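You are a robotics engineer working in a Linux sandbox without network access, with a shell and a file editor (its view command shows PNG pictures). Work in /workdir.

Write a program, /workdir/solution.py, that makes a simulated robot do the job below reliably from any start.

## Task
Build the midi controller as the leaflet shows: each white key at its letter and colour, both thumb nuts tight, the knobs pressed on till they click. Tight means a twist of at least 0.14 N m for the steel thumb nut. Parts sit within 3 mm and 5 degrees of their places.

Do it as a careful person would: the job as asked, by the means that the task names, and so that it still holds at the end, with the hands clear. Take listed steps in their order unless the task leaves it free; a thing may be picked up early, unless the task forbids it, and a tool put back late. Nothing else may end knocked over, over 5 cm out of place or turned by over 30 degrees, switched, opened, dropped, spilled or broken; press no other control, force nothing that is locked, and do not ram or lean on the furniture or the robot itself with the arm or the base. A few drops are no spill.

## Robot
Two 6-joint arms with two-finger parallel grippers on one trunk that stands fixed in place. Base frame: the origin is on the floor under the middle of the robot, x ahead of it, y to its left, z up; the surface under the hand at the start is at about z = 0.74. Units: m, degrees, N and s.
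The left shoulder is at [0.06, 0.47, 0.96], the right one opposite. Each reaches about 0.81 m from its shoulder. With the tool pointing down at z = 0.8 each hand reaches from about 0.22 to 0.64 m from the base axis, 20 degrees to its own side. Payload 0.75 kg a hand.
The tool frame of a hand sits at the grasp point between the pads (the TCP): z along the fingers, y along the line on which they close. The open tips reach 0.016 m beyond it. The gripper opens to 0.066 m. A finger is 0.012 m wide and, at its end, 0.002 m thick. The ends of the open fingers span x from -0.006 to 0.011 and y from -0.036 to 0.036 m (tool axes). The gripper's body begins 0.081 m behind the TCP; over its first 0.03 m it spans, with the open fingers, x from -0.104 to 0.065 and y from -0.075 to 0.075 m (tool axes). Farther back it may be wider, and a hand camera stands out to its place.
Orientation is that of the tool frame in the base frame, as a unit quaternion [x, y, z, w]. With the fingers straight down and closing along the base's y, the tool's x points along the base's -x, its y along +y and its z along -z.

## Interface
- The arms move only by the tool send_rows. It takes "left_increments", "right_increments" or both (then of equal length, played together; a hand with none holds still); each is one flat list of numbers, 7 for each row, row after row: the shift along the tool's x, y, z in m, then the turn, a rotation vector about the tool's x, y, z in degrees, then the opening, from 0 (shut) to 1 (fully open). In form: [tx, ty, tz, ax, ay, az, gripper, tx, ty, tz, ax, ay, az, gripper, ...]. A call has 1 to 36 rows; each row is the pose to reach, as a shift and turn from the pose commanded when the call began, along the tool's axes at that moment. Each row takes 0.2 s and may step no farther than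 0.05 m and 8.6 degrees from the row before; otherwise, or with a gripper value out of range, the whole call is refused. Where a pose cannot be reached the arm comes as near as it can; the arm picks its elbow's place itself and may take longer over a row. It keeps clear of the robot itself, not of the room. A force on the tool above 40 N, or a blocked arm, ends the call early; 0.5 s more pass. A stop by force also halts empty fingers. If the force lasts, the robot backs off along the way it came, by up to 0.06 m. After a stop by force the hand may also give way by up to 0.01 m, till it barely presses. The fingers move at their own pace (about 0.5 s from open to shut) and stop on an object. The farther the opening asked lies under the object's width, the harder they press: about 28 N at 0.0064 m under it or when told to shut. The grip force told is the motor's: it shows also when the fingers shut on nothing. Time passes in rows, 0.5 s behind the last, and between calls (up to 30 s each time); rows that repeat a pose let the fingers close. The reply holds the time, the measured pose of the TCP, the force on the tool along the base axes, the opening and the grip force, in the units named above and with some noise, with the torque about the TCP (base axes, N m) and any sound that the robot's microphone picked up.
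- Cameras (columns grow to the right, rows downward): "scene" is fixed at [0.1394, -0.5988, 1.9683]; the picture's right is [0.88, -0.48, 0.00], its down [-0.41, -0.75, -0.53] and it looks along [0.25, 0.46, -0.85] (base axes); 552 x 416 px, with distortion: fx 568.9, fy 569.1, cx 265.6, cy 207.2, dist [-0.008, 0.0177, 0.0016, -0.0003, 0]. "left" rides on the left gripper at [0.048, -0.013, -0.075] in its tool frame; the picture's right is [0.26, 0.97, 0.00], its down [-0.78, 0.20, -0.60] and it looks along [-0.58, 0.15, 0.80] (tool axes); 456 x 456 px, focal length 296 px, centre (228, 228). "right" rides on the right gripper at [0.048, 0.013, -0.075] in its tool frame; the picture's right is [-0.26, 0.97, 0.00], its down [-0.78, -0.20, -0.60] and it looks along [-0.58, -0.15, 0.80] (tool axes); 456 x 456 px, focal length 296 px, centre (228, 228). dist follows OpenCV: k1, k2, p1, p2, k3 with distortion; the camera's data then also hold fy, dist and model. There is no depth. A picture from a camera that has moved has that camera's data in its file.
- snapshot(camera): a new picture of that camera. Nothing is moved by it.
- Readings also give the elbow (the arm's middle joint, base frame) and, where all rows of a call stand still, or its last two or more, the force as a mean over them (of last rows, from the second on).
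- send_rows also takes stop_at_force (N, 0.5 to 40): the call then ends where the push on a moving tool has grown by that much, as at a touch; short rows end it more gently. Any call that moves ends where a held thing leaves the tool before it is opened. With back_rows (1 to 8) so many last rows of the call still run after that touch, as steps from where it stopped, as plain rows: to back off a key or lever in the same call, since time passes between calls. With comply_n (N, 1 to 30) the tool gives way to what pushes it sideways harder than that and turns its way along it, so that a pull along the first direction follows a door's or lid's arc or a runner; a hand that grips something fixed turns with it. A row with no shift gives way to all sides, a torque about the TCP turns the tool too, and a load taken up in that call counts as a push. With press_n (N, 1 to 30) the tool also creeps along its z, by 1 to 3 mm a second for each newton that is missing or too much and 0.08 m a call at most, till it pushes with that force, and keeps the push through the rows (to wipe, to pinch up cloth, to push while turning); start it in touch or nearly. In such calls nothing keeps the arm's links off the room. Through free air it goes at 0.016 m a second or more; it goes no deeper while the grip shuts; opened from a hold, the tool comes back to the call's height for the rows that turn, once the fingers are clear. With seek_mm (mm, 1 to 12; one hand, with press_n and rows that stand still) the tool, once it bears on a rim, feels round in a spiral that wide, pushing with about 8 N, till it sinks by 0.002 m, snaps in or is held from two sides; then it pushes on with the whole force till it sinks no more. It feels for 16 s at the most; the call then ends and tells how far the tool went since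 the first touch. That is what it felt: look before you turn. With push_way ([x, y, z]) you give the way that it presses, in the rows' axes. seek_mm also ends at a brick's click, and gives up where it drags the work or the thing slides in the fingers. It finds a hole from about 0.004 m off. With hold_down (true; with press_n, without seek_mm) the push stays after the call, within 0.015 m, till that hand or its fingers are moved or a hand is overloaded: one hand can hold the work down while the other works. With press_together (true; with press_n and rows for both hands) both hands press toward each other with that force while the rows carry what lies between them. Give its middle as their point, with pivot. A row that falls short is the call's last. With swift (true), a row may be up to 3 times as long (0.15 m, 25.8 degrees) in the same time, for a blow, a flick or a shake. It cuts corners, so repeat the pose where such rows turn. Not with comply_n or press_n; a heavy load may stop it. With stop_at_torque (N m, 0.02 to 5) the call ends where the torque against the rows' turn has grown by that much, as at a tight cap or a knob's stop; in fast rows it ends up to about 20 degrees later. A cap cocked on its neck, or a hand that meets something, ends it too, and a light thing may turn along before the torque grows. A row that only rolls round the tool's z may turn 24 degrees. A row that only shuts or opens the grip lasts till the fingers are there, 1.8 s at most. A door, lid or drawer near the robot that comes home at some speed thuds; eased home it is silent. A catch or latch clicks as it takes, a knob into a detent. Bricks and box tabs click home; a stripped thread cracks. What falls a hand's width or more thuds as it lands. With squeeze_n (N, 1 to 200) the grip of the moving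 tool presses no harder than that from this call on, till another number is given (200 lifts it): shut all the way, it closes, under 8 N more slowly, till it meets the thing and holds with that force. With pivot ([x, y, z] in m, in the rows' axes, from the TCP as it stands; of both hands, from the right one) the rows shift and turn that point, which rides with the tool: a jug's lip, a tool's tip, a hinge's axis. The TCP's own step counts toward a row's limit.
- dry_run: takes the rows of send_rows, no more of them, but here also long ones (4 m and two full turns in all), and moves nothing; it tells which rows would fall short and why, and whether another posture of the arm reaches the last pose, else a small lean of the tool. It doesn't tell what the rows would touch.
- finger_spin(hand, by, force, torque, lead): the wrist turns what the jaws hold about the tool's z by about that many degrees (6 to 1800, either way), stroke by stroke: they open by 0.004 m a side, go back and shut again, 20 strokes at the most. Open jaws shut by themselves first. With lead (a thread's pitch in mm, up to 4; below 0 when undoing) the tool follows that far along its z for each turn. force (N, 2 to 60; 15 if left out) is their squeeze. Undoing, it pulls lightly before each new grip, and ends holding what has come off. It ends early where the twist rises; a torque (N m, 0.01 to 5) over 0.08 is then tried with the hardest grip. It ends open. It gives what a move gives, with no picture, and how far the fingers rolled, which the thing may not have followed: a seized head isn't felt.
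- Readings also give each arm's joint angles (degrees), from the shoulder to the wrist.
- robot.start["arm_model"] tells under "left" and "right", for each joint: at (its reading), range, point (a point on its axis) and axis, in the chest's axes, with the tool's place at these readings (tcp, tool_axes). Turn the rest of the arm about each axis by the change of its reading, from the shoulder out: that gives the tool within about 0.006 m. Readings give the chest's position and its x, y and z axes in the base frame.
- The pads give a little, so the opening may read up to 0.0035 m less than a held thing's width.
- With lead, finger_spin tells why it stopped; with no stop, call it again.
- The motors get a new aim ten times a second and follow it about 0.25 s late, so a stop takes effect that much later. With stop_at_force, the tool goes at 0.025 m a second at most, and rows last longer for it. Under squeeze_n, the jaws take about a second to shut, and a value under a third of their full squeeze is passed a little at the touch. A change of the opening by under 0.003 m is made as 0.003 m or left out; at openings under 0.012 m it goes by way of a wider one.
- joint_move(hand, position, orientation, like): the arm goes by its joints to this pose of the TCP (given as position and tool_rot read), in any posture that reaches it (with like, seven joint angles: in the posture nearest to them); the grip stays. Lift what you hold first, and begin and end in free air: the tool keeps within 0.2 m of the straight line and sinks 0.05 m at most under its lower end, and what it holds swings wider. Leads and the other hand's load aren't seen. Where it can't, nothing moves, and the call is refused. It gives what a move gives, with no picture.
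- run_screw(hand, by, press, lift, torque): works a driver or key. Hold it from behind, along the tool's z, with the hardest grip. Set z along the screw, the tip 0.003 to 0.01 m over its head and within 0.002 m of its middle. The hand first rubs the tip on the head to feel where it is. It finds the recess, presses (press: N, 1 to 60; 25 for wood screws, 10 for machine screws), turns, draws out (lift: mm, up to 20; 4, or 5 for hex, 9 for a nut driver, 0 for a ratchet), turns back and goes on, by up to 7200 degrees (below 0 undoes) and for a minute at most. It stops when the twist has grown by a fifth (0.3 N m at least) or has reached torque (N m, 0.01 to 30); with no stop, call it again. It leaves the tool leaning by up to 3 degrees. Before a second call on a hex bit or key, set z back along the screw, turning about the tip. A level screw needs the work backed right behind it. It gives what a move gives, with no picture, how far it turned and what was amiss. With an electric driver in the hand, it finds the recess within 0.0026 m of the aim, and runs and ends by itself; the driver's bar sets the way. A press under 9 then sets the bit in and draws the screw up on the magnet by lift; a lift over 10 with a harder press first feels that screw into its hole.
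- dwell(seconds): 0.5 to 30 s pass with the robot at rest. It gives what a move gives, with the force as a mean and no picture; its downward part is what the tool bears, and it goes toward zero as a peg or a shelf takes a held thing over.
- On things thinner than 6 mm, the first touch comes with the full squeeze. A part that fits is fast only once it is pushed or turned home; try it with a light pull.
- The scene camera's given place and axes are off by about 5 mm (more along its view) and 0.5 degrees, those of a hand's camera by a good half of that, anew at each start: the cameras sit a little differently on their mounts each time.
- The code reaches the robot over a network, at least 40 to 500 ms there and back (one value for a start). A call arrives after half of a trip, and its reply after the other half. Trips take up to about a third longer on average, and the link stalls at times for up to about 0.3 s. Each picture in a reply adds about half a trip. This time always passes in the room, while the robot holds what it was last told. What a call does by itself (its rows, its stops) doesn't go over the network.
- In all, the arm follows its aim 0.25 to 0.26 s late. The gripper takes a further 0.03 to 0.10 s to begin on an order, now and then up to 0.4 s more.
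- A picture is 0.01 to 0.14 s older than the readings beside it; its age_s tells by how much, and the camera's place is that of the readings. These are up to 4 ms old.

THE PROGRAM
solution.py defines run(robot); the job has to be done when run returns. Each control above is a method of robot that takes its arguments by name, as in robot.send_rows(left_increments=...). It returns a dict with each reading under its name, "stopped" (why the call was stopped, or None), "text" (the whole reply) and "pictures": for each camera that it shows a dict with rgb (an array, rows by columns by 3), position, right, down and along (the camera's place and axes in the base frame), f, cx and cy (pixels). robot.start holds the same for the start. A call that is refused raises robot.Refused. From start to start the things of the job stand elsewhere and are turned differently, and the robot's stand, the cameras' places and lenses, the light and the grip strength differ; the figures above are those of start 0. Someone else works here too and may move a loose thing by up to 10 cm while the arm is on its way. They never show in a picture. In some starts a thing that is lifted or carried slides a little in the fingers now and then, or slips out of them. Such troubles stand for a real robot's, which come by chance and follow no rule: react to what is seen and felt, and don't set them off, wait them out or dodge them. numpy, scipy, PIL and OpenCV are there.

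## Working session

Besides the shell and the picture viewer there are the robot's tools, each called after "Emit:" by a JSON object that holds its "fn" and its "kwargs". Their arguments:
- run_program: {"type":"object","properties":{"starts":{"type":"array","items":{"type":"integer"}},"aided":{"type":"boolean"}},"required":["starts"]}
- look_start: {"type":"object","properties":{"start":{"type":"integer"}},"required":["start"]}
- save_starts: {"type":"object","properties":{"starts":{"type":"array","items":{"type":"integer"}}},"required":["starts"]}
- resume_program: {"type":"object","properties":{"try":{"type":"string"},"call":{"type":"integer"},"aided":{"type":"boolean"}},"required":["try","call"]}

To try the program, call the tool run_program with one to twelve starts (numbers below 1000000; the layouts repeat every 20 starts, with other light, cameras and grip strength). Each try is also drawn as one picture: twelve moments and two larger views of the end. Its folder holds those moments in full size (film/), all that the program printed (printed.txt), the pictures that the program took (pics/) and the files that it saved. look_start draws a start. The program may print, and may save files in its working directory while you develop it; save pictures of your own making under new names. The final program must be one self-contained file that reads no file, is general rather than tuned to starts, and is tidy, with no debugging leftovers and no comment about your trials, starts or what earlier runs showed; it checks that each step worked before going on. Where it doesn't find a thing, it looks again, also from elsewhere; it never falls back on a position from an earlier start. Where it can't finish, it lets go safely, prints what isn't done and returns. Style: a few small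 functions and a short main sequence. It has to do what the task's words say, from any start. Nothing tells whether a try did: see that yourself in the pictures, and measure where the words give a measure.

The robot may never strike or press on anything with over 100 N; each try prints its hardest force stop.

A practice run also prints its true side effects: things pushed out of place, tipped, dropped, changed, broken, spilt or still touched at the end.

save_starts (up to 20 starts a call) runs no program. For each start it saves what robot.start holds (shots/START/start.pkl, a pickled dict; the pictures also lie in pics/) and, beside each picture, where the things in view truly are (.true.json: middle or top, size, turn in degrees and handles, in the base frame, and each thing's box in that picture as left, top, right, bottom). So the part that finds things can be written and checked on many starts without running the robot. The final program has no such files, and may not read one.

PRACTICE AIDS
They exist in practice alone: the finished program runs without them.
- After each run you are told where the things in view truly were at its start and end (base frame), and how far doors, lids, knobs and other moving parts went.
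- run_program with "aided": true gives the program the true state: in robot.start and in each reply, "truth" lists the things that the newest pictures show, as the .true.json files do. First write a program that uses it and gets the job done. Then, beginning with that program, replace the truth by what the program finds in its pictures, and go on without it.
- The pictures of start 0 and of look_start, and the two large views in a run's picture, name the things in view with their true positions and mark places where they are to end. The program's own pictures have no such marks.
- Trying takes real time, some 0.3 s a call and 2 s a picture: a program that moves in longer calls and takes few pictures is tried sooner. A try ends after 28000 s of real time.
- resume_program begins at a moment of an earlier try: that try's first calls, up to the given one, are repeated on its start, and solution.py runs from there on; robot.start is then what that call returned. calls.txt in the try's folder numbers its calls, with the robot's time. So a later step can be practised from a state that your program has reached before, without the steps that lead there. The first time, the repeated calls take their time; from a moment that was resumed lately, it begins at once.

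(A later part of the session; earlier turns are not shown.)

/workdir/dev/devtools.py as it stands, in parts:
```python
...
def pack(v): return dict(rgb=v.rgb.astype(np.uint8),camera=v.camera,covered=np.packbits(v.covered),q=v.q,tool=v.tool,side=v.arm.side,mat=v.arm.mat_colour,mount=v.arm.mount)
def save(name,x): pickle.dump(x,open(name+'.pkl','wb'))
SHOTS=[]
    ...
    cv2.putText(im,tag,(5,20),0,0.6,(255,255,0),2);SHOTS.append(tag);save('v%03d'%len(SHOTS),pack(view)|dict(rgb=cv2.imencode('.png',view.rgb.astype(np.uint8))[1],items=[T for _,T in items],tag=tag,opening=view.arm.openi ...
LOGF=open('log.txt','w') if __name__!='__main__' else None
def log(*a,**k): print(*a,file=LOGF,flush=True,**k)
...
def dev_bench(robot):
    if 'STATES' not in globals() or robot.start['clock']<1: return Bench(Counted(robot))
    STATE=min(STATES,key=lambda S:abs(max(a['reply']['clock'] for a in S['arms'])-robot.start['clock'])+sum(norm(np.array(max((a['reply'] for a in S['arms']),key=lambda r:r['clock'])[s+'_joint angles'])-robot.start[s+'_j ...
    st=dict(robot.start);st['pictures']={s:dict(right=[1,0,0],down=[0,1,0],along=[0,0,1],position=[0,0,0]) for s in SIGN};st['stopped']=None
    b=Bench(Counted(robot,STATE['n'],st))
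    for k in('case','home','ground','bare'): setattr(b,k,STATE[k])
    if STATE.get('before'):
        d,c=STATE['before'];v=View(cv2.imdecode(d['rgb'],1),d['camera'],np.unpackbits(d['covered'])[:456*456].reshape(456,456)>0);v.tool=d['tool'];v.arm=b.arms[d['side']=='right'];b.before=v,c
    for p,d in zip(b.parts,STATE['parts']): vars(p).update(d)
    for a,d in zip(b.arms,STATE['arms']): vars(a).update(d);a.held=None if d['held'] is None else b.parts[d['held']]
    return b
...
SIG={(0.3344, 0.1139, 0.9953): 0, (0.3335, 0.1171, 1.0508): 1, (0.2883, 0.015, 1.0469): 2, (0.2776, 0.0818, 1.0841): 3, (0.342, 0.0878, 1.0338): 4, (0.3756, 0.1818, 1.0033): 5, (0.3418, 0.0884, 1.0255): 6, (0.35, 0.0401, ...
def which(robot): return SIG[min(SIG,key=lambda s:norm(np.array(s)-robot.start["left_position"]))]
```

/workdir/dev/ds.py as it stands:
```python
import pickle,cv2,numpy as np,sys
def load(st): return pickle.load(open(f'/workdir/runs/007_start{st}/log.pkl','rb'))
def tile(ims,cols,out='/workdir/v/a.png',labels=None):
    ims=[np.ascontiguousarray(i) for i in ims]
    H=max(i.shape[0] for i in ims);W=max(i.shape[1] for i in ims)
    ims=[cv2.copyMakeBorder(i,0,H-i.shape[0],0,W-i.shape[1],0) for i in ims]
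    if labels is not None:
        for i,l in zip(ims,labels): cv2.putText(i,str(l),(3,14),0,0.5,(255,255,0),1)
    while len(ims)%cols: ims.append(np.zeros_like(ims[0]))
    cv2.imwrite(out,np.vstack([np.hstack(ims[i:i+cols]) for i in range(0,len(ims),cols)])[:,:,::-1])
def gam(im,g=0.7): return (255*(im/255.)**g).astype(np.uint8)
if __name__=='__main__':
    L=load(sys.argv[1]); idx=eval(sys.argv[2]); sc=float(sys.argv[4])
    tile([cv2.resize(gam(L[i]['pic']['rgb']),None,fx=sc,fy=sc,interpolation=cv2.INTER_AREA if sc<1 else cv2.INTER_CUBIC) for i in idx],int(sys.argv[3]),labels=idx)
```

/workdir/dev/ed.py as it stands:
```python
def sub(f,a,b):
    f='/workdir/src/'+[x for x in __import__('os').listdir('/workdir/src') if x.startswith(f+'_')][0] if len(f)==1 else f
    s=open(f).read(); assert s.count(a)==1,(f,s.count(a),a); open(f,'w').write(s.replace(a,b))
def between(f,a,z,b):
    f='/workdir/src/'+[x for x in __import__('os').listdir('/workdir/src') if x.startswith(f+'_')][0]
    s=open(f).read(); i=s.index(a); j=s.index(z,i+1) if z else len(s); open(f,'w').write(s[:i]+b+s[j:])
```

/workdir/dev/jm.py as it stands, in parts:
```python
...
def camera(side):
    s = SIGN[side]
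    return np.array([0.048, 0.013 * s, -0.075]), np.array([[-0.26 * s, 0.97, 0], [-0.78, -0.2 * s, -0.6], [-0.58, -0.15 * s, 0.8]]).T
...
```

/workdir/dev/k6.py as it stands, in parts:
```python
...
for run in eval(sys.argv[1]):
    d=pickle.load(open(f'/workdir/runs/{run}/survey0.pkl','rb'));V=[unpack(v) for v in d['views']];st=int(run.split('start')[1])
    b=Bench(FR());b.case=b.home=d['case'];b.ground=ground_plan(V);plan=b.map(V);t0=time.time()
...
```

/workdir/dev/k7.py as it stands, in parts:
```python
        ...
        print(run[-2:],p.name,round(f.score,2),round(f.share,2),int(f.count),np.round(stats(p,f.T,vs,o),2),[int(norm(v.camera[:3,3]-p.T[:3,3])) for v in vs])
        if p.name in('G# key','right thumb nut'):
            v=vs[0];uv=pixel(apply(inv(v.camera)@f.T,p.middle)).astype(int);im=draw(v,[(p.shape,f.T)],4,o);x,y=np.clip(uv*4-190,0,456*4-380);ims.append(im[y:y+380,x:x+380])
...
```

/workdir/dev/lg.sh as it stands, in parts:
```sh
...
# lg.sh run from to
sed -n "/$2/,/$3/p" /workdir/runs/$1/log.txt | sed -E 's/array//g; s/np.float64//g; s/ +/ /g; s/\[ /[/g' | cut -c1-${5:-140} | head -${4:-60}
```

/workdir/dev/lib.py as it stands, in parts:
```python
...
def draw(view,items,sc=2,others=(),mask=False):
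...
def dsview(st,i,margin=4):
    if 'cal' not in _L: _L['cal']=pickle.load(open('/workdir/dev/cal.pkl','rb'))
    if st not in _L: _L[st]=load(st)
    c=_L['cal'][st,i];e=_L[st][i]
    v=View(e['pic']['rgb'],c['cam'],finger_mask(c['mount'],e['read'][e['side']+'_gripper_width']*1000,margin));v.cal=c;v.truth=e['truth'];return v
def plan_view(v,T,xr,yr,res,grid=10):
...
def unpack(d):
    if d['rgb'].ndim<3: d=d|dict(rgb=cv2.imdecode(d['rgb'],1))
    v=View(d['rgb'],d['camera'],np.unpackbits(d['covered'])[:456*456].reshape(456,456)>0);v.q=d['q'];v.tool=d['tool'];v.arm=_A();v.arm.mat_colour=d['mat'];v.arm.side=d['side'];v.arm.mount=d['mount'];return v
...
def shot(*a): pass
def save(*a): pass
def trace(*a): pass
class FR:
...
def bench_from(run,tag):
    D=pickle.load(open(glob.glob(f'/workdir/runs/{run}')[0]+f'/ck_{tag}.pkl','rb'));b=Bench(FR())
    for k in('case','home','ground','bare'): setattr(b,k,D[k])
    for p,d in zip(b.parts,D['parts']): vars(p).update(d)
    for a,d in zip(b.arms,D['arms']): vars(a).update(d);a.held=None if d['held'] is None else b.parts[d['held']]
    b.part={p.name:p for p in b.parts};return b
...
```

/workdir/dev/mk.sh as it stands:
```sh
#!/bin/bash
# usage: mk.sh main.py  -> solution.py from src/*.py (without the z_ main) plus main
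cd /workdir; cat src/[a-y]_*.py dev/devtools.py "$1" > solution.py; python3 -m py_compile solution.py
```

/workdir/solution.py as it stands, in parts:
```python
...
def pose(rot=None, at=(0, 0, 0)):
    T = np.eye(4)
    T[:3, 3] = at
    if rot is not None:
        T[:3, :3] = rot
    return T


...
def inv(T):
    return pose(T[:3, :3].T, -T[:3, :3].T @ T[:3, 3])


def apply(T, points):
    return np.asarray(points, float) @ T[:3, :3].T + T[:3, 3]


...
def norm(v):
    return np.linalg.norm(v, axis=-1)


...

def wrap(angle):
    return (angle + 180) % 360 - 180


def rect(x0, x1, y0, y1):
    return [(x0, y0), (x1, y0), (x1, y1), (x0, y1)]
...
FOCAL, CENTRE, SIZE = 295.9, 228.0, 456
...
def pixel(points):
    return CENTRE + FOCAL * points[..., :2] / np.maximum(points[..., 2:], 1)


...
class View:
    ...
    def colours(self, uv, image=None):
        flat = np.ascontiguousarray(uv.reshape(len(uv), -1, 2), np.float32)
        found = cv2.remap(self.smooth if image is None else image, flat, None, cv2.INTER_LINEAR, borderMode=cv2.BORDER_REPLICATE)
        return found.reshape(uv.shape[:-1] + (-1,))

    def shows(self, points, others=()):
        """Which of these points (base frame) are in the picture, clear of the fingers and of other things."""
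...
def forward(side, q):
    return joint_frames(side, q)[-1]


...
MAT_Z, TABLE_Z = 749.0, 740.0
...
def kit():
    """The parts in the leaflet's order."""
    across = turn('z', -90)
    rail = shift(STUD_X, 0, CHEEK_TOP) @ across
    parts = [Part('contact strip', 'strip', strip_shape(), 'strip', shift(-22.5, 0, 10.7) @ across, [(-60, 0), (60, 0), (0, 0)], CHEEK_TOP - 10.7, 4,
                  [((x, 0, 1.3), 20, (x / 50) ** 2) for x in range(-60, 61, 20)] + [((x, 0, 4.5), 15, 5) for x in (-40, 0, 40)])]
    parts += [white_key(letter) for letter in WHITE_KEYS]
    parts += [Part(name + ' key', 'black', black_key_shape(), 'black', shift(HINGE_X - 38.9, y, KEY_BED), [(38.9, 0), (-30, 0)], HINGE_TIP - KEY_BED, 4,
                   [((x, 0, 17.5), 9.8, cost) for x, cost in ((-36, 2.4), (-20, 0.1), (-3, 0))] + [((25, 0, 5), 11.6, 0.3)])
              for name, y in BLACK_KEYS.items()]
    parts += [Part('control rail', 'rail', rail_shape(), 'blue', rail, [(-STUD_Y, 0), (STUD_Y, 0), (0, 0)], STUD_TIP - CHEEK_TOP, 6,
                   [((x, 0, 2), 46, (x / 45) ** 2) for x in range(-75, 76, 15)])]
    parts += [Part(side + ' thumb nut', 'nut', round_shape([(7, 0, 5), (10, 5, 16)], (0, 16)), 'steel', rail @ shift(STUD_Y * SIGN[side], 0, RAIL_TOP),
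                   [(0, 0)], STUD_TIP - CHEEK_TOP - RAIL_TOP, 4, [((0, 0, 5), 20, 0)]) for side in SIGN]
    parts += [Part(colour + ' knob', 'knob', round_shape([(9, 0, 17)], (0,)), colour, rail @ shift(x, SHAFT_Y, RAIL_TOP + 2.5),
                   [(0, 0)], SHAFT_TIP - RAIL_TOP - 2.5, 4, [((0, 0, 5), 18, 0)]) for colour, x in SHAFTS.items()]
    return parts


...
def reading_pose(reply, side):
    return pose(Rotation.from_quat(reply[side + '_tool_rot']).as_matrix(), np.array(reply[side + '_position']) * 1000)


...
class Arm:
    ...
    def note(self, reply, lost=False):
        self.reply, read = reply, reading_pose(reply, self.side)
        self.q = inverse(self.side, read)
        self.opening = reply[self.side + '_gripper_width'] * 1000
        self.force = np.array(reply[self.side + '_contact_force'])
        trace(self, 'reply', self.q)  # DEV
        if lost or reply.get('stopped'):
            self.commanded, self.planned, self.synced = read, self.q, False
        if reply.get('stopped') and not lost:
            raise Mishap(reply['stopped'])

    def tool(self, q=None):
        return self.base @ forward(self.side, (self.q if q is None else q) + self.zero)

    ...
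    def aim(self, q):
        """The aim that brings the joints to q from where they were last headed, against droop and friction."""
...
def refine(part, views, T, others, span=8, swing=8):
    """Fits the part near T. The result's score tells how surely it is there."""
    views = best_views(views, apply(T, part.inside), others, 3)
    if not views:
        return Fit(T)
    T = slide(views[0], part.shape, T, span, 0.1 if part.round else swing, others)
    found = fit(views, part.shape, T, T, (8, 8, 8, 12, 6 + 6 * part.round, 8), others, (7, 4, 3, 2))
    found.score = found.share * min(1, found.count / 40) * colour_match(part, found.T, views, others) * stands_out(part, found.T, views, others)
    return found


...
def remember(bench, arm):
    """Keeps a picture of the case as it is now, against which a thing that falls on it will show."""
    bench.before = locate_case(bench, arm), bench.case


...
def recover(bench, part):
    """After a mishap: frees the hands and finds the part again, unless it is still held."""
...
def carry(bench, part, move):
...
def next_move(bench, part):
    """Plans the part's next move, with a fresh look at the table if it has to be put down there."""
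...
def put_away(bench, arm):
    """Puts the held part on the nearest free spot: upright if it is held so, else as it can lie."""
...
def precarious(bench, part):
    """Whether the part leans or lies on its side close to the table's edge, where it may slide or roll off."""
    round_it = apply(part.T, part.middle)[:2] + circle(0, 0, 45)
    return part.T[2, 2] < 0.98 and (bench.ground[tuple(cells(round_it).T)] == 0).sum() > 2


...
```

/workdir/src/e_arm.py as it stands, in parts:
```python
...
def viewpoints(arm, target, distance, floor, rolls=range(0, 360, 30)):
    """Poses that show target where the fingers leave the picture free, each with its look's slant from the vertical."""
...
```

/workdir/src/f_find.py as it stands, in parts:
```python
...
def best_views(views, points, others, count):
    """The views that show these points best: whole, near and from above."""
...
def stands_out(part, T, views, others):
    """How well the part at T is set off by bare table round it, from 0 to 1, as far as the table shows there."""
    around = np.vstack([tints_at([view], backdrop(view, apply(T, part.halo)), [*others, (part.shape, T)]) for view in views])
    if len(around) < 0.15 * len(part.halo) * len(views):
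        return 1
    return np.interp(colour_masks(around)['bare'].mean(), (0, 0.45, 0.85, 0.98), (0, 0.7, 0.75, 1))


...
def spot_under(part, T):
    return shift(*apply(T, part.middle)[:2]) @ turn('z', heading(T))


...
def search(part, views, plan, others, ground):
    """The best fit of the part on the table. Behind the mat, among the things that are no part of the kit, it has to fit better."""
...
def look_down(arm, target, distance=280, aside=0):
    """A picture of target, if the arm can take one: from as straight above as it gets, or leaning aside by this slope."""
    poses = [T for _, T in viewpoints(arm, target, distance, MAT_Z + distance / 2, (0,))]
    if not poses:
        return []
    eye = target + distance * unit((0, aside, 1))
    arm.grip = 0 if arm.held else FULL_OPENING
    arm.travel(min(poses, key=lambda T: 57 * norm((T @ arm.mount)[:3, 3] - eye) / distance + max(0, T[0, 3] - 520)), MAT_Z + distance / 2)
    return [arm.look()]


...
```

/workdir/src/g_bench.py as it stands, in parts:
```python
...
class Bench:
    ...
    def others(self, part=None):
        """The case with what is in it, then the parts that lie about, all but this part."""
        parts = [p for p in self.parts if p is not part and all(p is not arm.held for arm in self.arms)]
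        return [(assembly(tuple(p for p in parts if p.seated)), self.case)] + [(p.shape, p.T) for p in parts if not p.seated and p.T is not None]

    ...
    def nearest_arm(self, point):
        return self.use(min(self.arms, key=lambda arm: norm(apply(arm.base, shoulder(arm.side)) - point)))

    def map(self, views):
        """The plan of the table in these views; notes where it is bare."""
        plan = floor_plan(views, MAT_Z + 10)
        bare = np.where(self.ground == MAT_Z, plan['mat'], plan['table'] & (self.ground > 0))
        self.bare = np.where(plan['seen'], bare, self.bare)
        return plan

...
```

```bash
cd /workdir; cat > dev/undef.py <<'E'
import ast,sys,builtins,symtable
src=open(sys.argv[1]).read();top=symtable.symtable(src,'s','exec');G={s.get_name() for s in top.get_symbols() if s.is_assigned() or s.is_imported() or s.is_namespace()};used=set()
def walk(t):
    for s in t.get_symbols():
        if s.is_referenced() and (s.is_global() or t is top):
            used.add(s.get_name())
            if s.get_name() not in G and not hasattr(builtins,s.get_name()): print('undefined',s.get_name(),'in',t.get_name())
        elif t.get_type()=='function' and s.is_local() and not s.is_referenced() and not s.get_name().startswith(('_','.')) and not any(s.get_name() in [x.get_name() for x in c.get_symbols()] for c in t.get_children()) and s.get_name()!='self': print('unused local',s.get_name(),'in',t.get_name())
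    for c in t.get_children(): walk(c)
walk(top);print('unused',sorted(G-used))
E
python3 dev/undef.py solution.py
cat > dev/f1.py <<'E'
from lib import *
exec(open('/workdir/dev/devtools.py').read().replace("LOGF=open('log.txt','w') if __name__!='__main__' else None","LOGF=None").replace("def save(name,x): pickle.dump(x,open(name+'.pkl','wb'))","def save(*a): pass"))
def shot(*a): pass
def trace(*a): pass
class Warp:
    """kinematic robot whose pictures are warped survey pictures"""
    class Refused(Exception): pass
    def __init__(s,V): s.V=V;s.start=FR().start;s.n=0;s.truth=None;s.w=dict(left=.066,right=.066)
    def reply(s):
        r=dict(clock=0,text='',stopped=None)
        for a in s.b.arms:
            T=forward(a.side,a.planned);r|={a.side+'_position':T[:3,3]/1000,a.side+'_tool_rot':Rotation.from_matrix(T[:3,:3]).as_quat(),a.side+'_gripper_width':max(a.grip,s.hold)/1000,a.side+'_contact_force':[0,0,0],a.side+'_moment':[0,0,0],a.side+'_joint angles':[0]*7}
        s.n+=1;return r
    hold=0
    def send_rows(s,**k): return s.reply()
    def joint_move(s,**k): return s.reply()
    def snapshot(s,camera):
        a=s.b.arms[camera=='right'];C=a.tool()@a.mount;u=np.dstack([*np.meshgrid(np.arange(456.),np.arange(456.)),np.zeros((456,456))]);u=(u-(228,228,0))/FOCAL+(0,0,1);d=u@C[:3,:3].T
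        P=C[:3,3]+d*((MAT_Z+17-C[2,3])/np.minimum(d[...,2:],-.05));im=np.zeros((456,456,3),np.float32);aim=P[140,228]
        for v in sorted(s.V,key=lambda v:-norm(v.camera[:2,3]-aim[:2])):
            ok=v.shows(P.reshape(-1,3)).reshape(456,456);im[ok]=(v.colours(pixel(apply(inv(v.camera),P)),v.rgb)*a.mat_colour/v.arm.mat_colour)[ok]
        N=pose(at=a.camera_bias)@forward(a.side,a.q)@a.nominal_mount
        return dict(pictures={camera:dict(rgb=im,right=N[:3,0],down=N[:3,1],along=N[:3,2],position=N[:3,3]/1000)})
if __name__=='__main__':
    run='027_start38';V=[unpack(v) for v in pickle.load(open(f'/workdir/runs/{run}/survey0.pkl','rb'))['views']]
    b=bench_from(run,'survey');r=Warp(V);r.b=b;b.robot=r
    for a in b.arms: a.robot=r;a.calibrated=True
    remember(b,b.arms[1]);print([p.name for p in b.parts if precarious(b,p)])
    for p in (b.part['A# key'],b.part['right thumb nut'],b.part['D key']):
        t=time.time();recover(b,p);print(time.time()-t)
    p=b.part['A# key'];m=next_move(b,p);print(m[0].side,m[1].tips,m[2]);r.hold=m[1].width
    try: carry(b,p,m)
    except Mishap as e: print(e)
    try: recover(b,p);put_away(b,next(a for a in b.arms if a.held))
    except (Mishap,StopIteration) as e: print(repr(e))
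    for a in b.arms: a.held=None
    p=b.part['contact strip'];m=next_move(b,p);r.hold=m[1].width
    try: carry(b,p,m)
    except Mishap as e: print(e)
E
cd dev; time ./py f1.py 2>&1 | cut -c1-170 | tail -70
```

```text
unused local points in contains
unused local swell in contains
unused local angle in slide
unused local shape in fit
unused local others in fit
unused local pivot in fit
unused local tips in odd_grips
unused local nearest in colour_masks
unused local worth in best_views
unused local points in tints_at
unused local others in tints_at
unused local T in stands_out
unused local others in stands_out
unused local width in propped
unused local base in misses
unused local mount in misses
unused local zero in misses
unused local arm in sweep
unused local home in sweep
unused local offset in sweep
unused local part in others
unused local held in see_pin
unused local spread in see_part
unused local last in find
unused local cost in stance
unused local pads in stance
unused local part in holds
unused local T in holds
unused local drop in holds
unused local rough in holds
unused local lying in free_spots
unused local slack in best_move
unused local offset in line_up
undefined STATES in dev_bench
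unused local P in run
unused local W in run
unused ['base64', 'run', 'said', 'wrap', 'zlib']
['right thumb nut']
Traceback (most recent call last):
  File "/workdir/dev/f1.py", line 30, in <module>
    t=time.time();recover(b,p);print(time.time()-t)
                  ~~~~~~~^^^^^
  File "/workdir/src/k_job.py", line 16, in recover
    find(bench, part)
    ~~~~^^^^^^^^^^^^^
  File "/workdir/src/g_bench.py", line 209, in find
    save('find%d' % bench.robot.n, dict(views=[pack(v) for v in views], before=pack(bench.before[0]), case_before=bench.before[1], state=state_of(bench), part=bench.parts
                                               ^^^^
NameError: name 'pack' is not defined. Did you mean: 'unpack'?
real	0m8.092s
user	0m7.892s
sys	0m0.176s
```

```bash
cd /workdir/dev; python3 - <<'E'
s=open('f1.py').read()
s=s.replace("from lib import *\n","exec(open('/workdir/dev/lib.py').read())\n")
open('f1.py','w').write(s)
s=open('undef.py').read()
i=s.index("        elif t.get_type()");j=s.index("    for c in t.get_children(): walk")
open('undef.py','w').write(s[:i]+s[j:])
E
time ./py f1.py 2>&1 | sed -E 's/array//g; s/np.float64//g; s/ +/ /g' | cut -c1-170 | tail -70
```

```text
 case 0.66 532 (([ 0.47, -0.6 , 0.17, -0.15, -0.15, -0. ]), (0.2))
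['right thumb nut']
 case 0.68 534 (([-0.37, -3.27, 1.21, 0.41, 0.42, 0.1 ]), (1.4))
 seat A# key 0.0 0.24 25 [ 0.13 -0.11 0.63 0.16 -0.15 2.67]
find A# key [((0.83), ([617., 35., 749.])), ((0.63), ([ 551., -408., 754.])), ((0.0), ([545., -99., 771.]))] 3
closer A# key False 0.0 [617.34 35. 748.82] [0.01 0.03 1. ]
closer A# key False 0.0 [ 550.66 -407.79 753.55] [ 0.02 -1. 0.03]
6.932714462280273
 case 0.68 535 (([-0. , -0.02, 0.01, -0. , 0. , -0. ]), (1.4))
 seat right thumb nut 0.0 0.0 0 [0. 0. 0.]
find right thumb nut [((0.67), ([ 297., -247., 757.])), ((0.7), ([ 297., -247., 757.])), (0.0, ([ 578., -156., 799.]))] 3
closer right thumb nut False 0.0 [ 296.51 -247.45 757.13] [-0.99 -0.12 -0.03]
closer right thumb nut False 0.0 [ 296.65 -247.27 757.42] [-0.99 -0.13 -0.05]
8.334702730178833
 case 0.68 535 (([-0., 0., 0., -0., 0., -0.]), (1.4))
 seat D key 0.01 0.19 31 [-0.29 0.24 3.05 -0.28 0.17 1.76]
find D key [((0.97), ([408., 171., 749.])), ((0.97), ([408., 171., 749.])), ((0.01), ([524., 11., 772.]))] 3
closer D key False 0.0 [408.22 170.55 748.69] [-0.01 0.02 1. ]
closer D key False 0.0 [408.22 170.56 748.69] [-0.01 0.02 1. ]
3.7259411811828613
Traceback (most recent call last):
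 File "/workdir/dev/f1.py", line 31, in <module>
 p=b.part['A# key'];m=next_move(b,p);print(m[0].side,m[1].tips,m[2]);r.hold=m[1].width
 ~~~~~~~~~^^^^^
 File "/workdir/src/k_job.py", line 35, in next_move
 move = plan_move(bench, part)
 File "/workdir/src/h_plan.py", line 121, in plan_move
 return best_move(bench, part, holds(bench, part, part.T), puts) or best_move(bench, part, holds(bench, part, part.T, rough=True), puts)
 ~~~~~^^^^^^^^^^^^^^^^^^^^^
 File "/workdir/src/h_plan.py", line 28, in holds
 costs = {(arm, grip): stance(bench, arm, part, grip.T, grip.width, T, drop, rough=rough)[0] + grip.cost / 2
 ~~~~~~^^^^^^^^^^^^^^^^^^^^^^^^^^^^^^^^^^^^^^^^^^^^^^^^^^^^^^^^^^^^
 File "/workdir/src/h_plan.py", line 17, in stance
 ways = [(cost(S), T @ S) for S in part.turns + leans if (T @ S @ tool)[2, 2] < -0.55]
 ~~^~~
ValueError: matmul: Input operand 0 does not have enough dimensions (has 0, gufunc core with signature (n?,k),(k,m?)->(n?,m?) requires 1)
real	0m20.502s
user	0m20.041s
sys	0m0.572s
```

```bash
cd /workdir; cat > /tmp/e.py <<'E'
from ed import *
sub('f',"    poses = [T for _, T in viewpoints(arm, target, distance, MAT_Z + distance / 2, (0,))]","    floor = MAT_Z + 0.7 * distance - 60\n    poses = [T for _, T in viewpoints(arm, target, distance, floor, (0,))]")
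sub('f',"max(0, T[0, 3] - 520)), MAT_Z + distance / 2)","max(0, T[0, 3] - 520)), max(floor, MAT_Z + 85))")
sub('/workdir/dev/f1.py',"    remember(b,b.arms[1])","    print([p.T[:3,3] for p in b.parts[9:14]]);b.case,b.ground,b.bare,Ts=pickle.load(open('/tmp/sv38.pkl','rb'))\n    for p,T in zip(b.parts,Ts): p.T=T\n    print([p.T[:3,3] for p in b.parts[9:14]]);remember(b,b.arms[1])")
E
dev/py /tmp/e.py; cd dev; time ./py f1.py 2>&1 | sed -E 's/array//g; s/np.float64//g; s/ +/ /g' | cut -c1-170 | tail -70
```

```text
[([ 557.97, -287.68, 750.96]), ([ 560.26, -246.89, 749.08]), ([ 558.41, -328.99, 748.62]), ([ 534.92, -194.56, 748.12]), ([ 554.26, -404.6 , 744.73])]
[([ 559.55, -246.93, 750.26]), ([ 556.94, -287.63, 752.42]), ([ 534.34, -194.49, 748.75]), ([ 558.43, -329.03, 749.21]), ([ 554.1 , -405.2 , 747.04])]
 case 0.66 532 (([ 0.47, -0.6 , 0.17, -0.15, -0.15, -0. ]), (0.2))
['right thumb nut']
 case 0.68 534 (([-0.37, -3.27, 1.21, 0.41, 0.42, 0.1 ]), (1.4))
 seat A# key 0.0 0.24 25 [ 0.13 -0.11 0.63 0.16 -0.15 2.67]
find A# key [((0.83), ([617., 35., 749.])), ((0.62), ([ 551., -408., 754.])), ((0.0), ([545., -99., 771.]))] 3
closer A# key False 0.0 [617.34 35. 748.82] [0.01 0.03 1. ]
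closer A# key False 0.56 [ 551.22 -407.42 758.59] [ 0.01 -1. -0. ]
10.006314754486084
 case 0.68 535 (([-0. , -0.02, 0.01, -0. , 0. , -0. ]), (1.4))
 seat right thumb nut 0.0 0.0 0 [0. 0. 0.]
find right thumb nut [((0.67), ([ 297., -247., 758.])), ((0.67), ([ 297., -247., 757.])), (0.0, ([ 578., -156., 799.]))] 3
closer right thumb nut False 0.58 [ 294.77 -241.28 755.01] [-0.98 -0.19 0.02]
10.893261432647705
 case 0.68 535 (([-0., 0., 0., -0., 0., -0.]), (1.4))
 seat D key 0.01 0.19 31 [-0.29 0.24 3.05 -0.28 0.17 1.76]
find D key [((0.97), ([408., 171., 749.])), ((0.97), ([408., 171., 749.])), ((0.01), ([524., 11., 772.]))] 3
closer D key False 0.92 [408.78 171.07 750.8 ] [0. 0. 1.]
6.018350839614868
right ((0.0), (-12.35), (-2.8)) hand
MOVE A# key right [ 0. -12.35 -2.8 ] 0 0 hand t 0
 part A# key 0.88 0.88 99 [-1.2 -1.78 0.01 1.25 0.09 0.6 ]
settle 0 [ 0. -0. 0. 0. -0. 0.]
 grip 24.7 [-0. -0. -0. -0. -0. -0.]
 held 0.15 12 [0. 0. 0. 0. 0. 0.] w 24.7
 handover 0.21 12 [ 2.88 4.37 -0.25 -0.39 0.2 -0.4 ]
the A# key is not held as it seemed
 held 0.03 2 [0. 0. 0. 0. 0. 0.] w 24.7
settle 0 [0. 0. 0. 0. 0. 0.]
 part A# key 0.0 0.01 1 [ 0.08 0.04 0.07 -0.01 -0.09 0.02]
Mishap('the A# key is not where it was put')
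MOVE contact strip right [20. 0. 1.3] -18 1 seat t 0
 part contact strip 0.69 0.69 211 [-0.45 0.83 -0.52 2.51 -0.22 0.04]
settle 0 [ 0. -0. 0. 0. -0. 0.]
 grip 20.0 [-0. 0. 0. 0. -0. -0.]
 held 0.12 25 [0. 0. 0. 0. 0. 0.] w 20.0
 case 0.85 251 (([ 0.76, 2.99, -2.58, -0.18, -0.16, -0.08]), (-1.2))
 miss [-0.76 -3.19 24.82 -0.66 -3.11 24.45 -0.71 -3.15 24.64]
settle 0 [ 0. -0. 0. 0. -0. 0. 0. -0. 0.]
 held 0.14 27 [0. 0. 0. 0. 0. 0.] w 20.0
 case 0.79 210 (([-0.03, 0.25, -0.32, 0.04, -0.03, 0.04]), (-1.5))
 miss [ 0.1 -0.2 0.29 -0.01 -0.22 0.37 0.05 -0.21 0.33]
 sink [ 0.1 -0.2 0.29 -0.01 -0.22 0.37 0.05 -0.21 0.33] [0 0 0]
 sink [ 0.1 -0.21 0.29 -0.01 -0.22 0.37 0.05 -0.21 0.33] [0 0 0]
 sink [ 0.1 -0.21 0.29 -0. -0.21 0.37 0.05 -0.21 0.33] [0 0 0]
 sink [ 0.09 -0.21 0.29 -0. -0.21 0.37 0.05 -0.21 0.33] [0 0 0]
 sink [ 0.09 -0.21 0.29 -0. -0.21 0.37 0.05 -0.21 0.33] [0 0 0]
 held 0.2 82 [0. 0. 0. 0. 0. 0.] w 20.0
 end [ 0.09 -0.21 0.29 -0. -0.21 0.37 0.05 -0.21 0.33] drop 2.5455283694537236
 case 0.57 363 (([-0. , -0.21, 0.63, -0.09, 0.04, -0.04]), (-0.9))
 case 0.68 532 (([-0.7 , -3.14, 2.21, 0.23, 0.15, 0.07]), (1.4))
 seat contact strip 0.0 0.21 207 [ 0.06 -0.37 1.4 0.06 -0.07 0.67 0.06 -0.22 1.04]
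the contact strip does not seem to sit right
real	0m41.111s
user	0m39.544s
sys	0m0.850s
```

```bash
cd /workdir/dev; python3 - <<'E'
s=open('f1.py').read()
s=s[:s.index("    for p in (b.part['A# key']")]+'''    p=b.part['A# key'];last=spot_under(p,p.T)[:3,3]+(0,0,MAT_Z)
    views=[b.before[0]]+[view for dx in (20, -60) for view in look_down(b.nearest_arm(last), last + (dx, 0, 0))];o=b.others(p)
    f=search(p,views,b.map(views),o,b.ground);vs=best_views(views,apply(f.T,p.inside),o,3);print(f.score,f.share,f.count,len(vs),stands_out(p,f.T,vs,o),(inv(b.case)@f.T)[:3,3])
    tile([draw(v,[(p.shape,f.T)],2,o) for v in vs],2,out='/workdir/v/a.png')
'''
open('f2.py','w').write(s)
E
./py f2.py | tail -1
```

```text
0.928967766083878 0.928967766083878 45.007948489408975 1 1 [89.23 82.07 -0.34]
```

View /workdir/v/a.png

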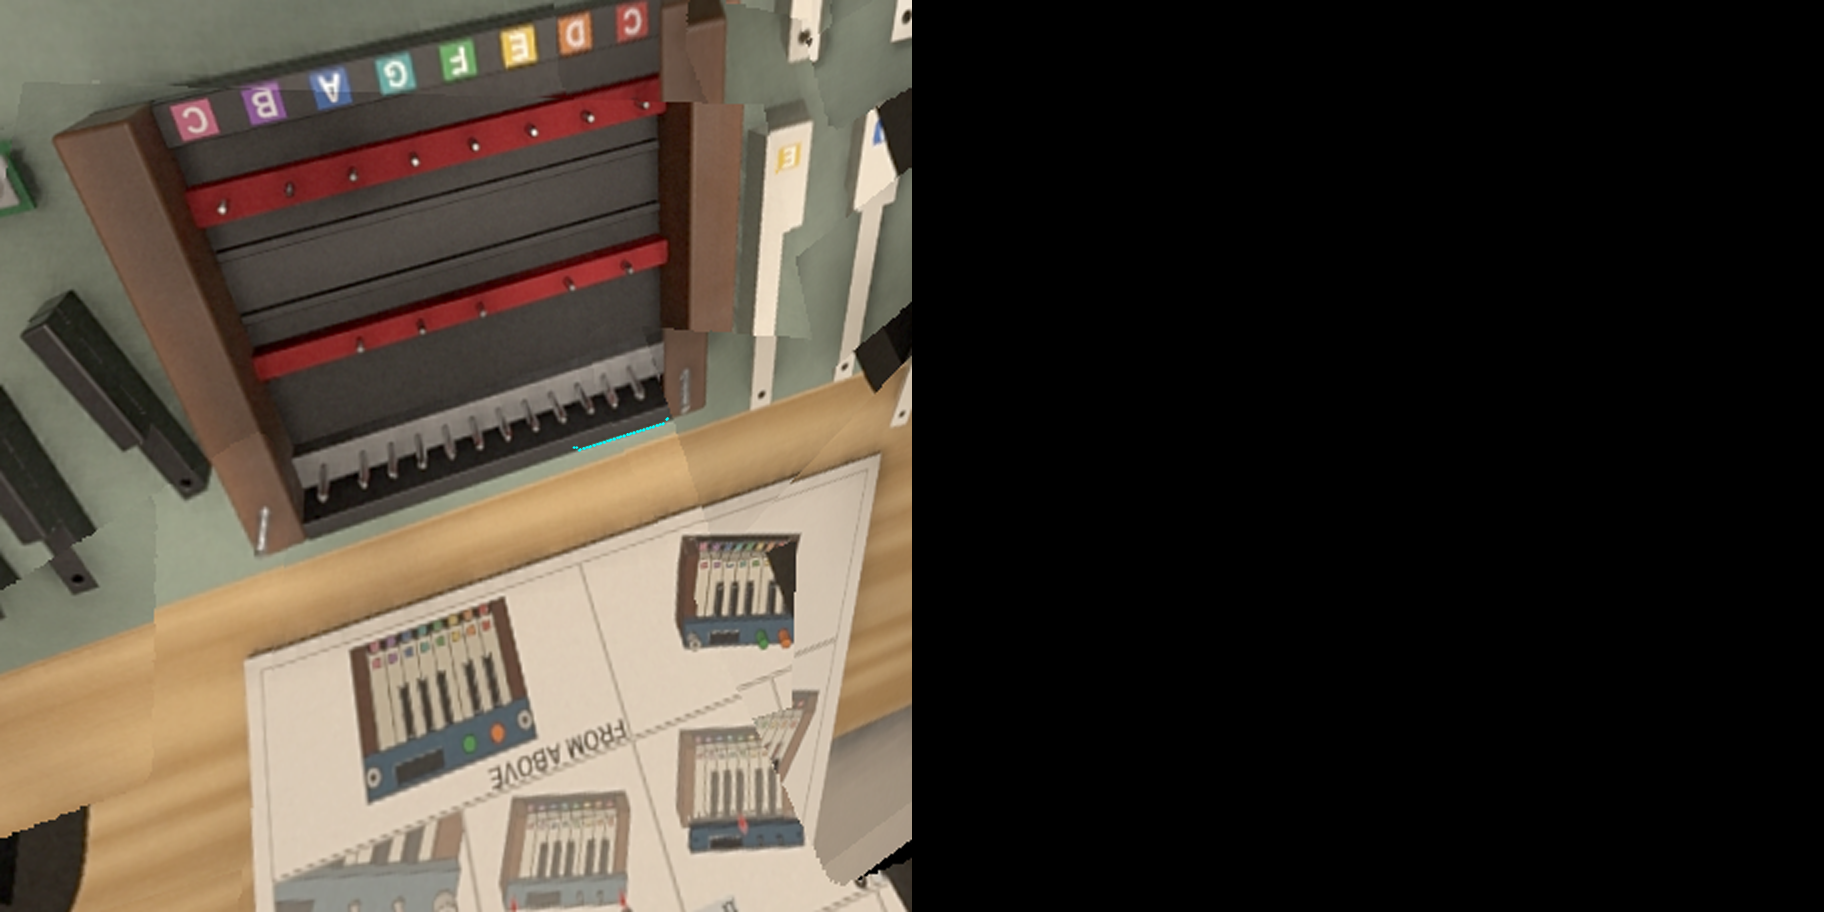

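```bash
cd /workdir; cat > /tmp/e.py <<'E'
from ed import *
sub('f',"    found.score = found.share * min(1, found.count / 40) * colour_match","    shown = max(view.shows(apply(found.T, part.inside), others).mean() for view in views)\n    found.score = found.share * min(1, found.count / 40, shown / 0.5) * colour_match")
sub('a',"def wrap(angle):\n    return (angle + 180) % 360 - 180\n\n\n","")
E
dev/py /tmp/e.py; cd dev; ./py f2.py | tail -1; cd ..; dev/mk.sh dev/m7.py; python3 dev/undef.py solution.py
```

```text
0.6224985930995205 0.829998124132694 254.66977843759292 2 1.0 [  37.32 -362.51    0.08]
undefined STATES in dev_bench
unused ['base64', 'run', 'said', 'zlib']
```

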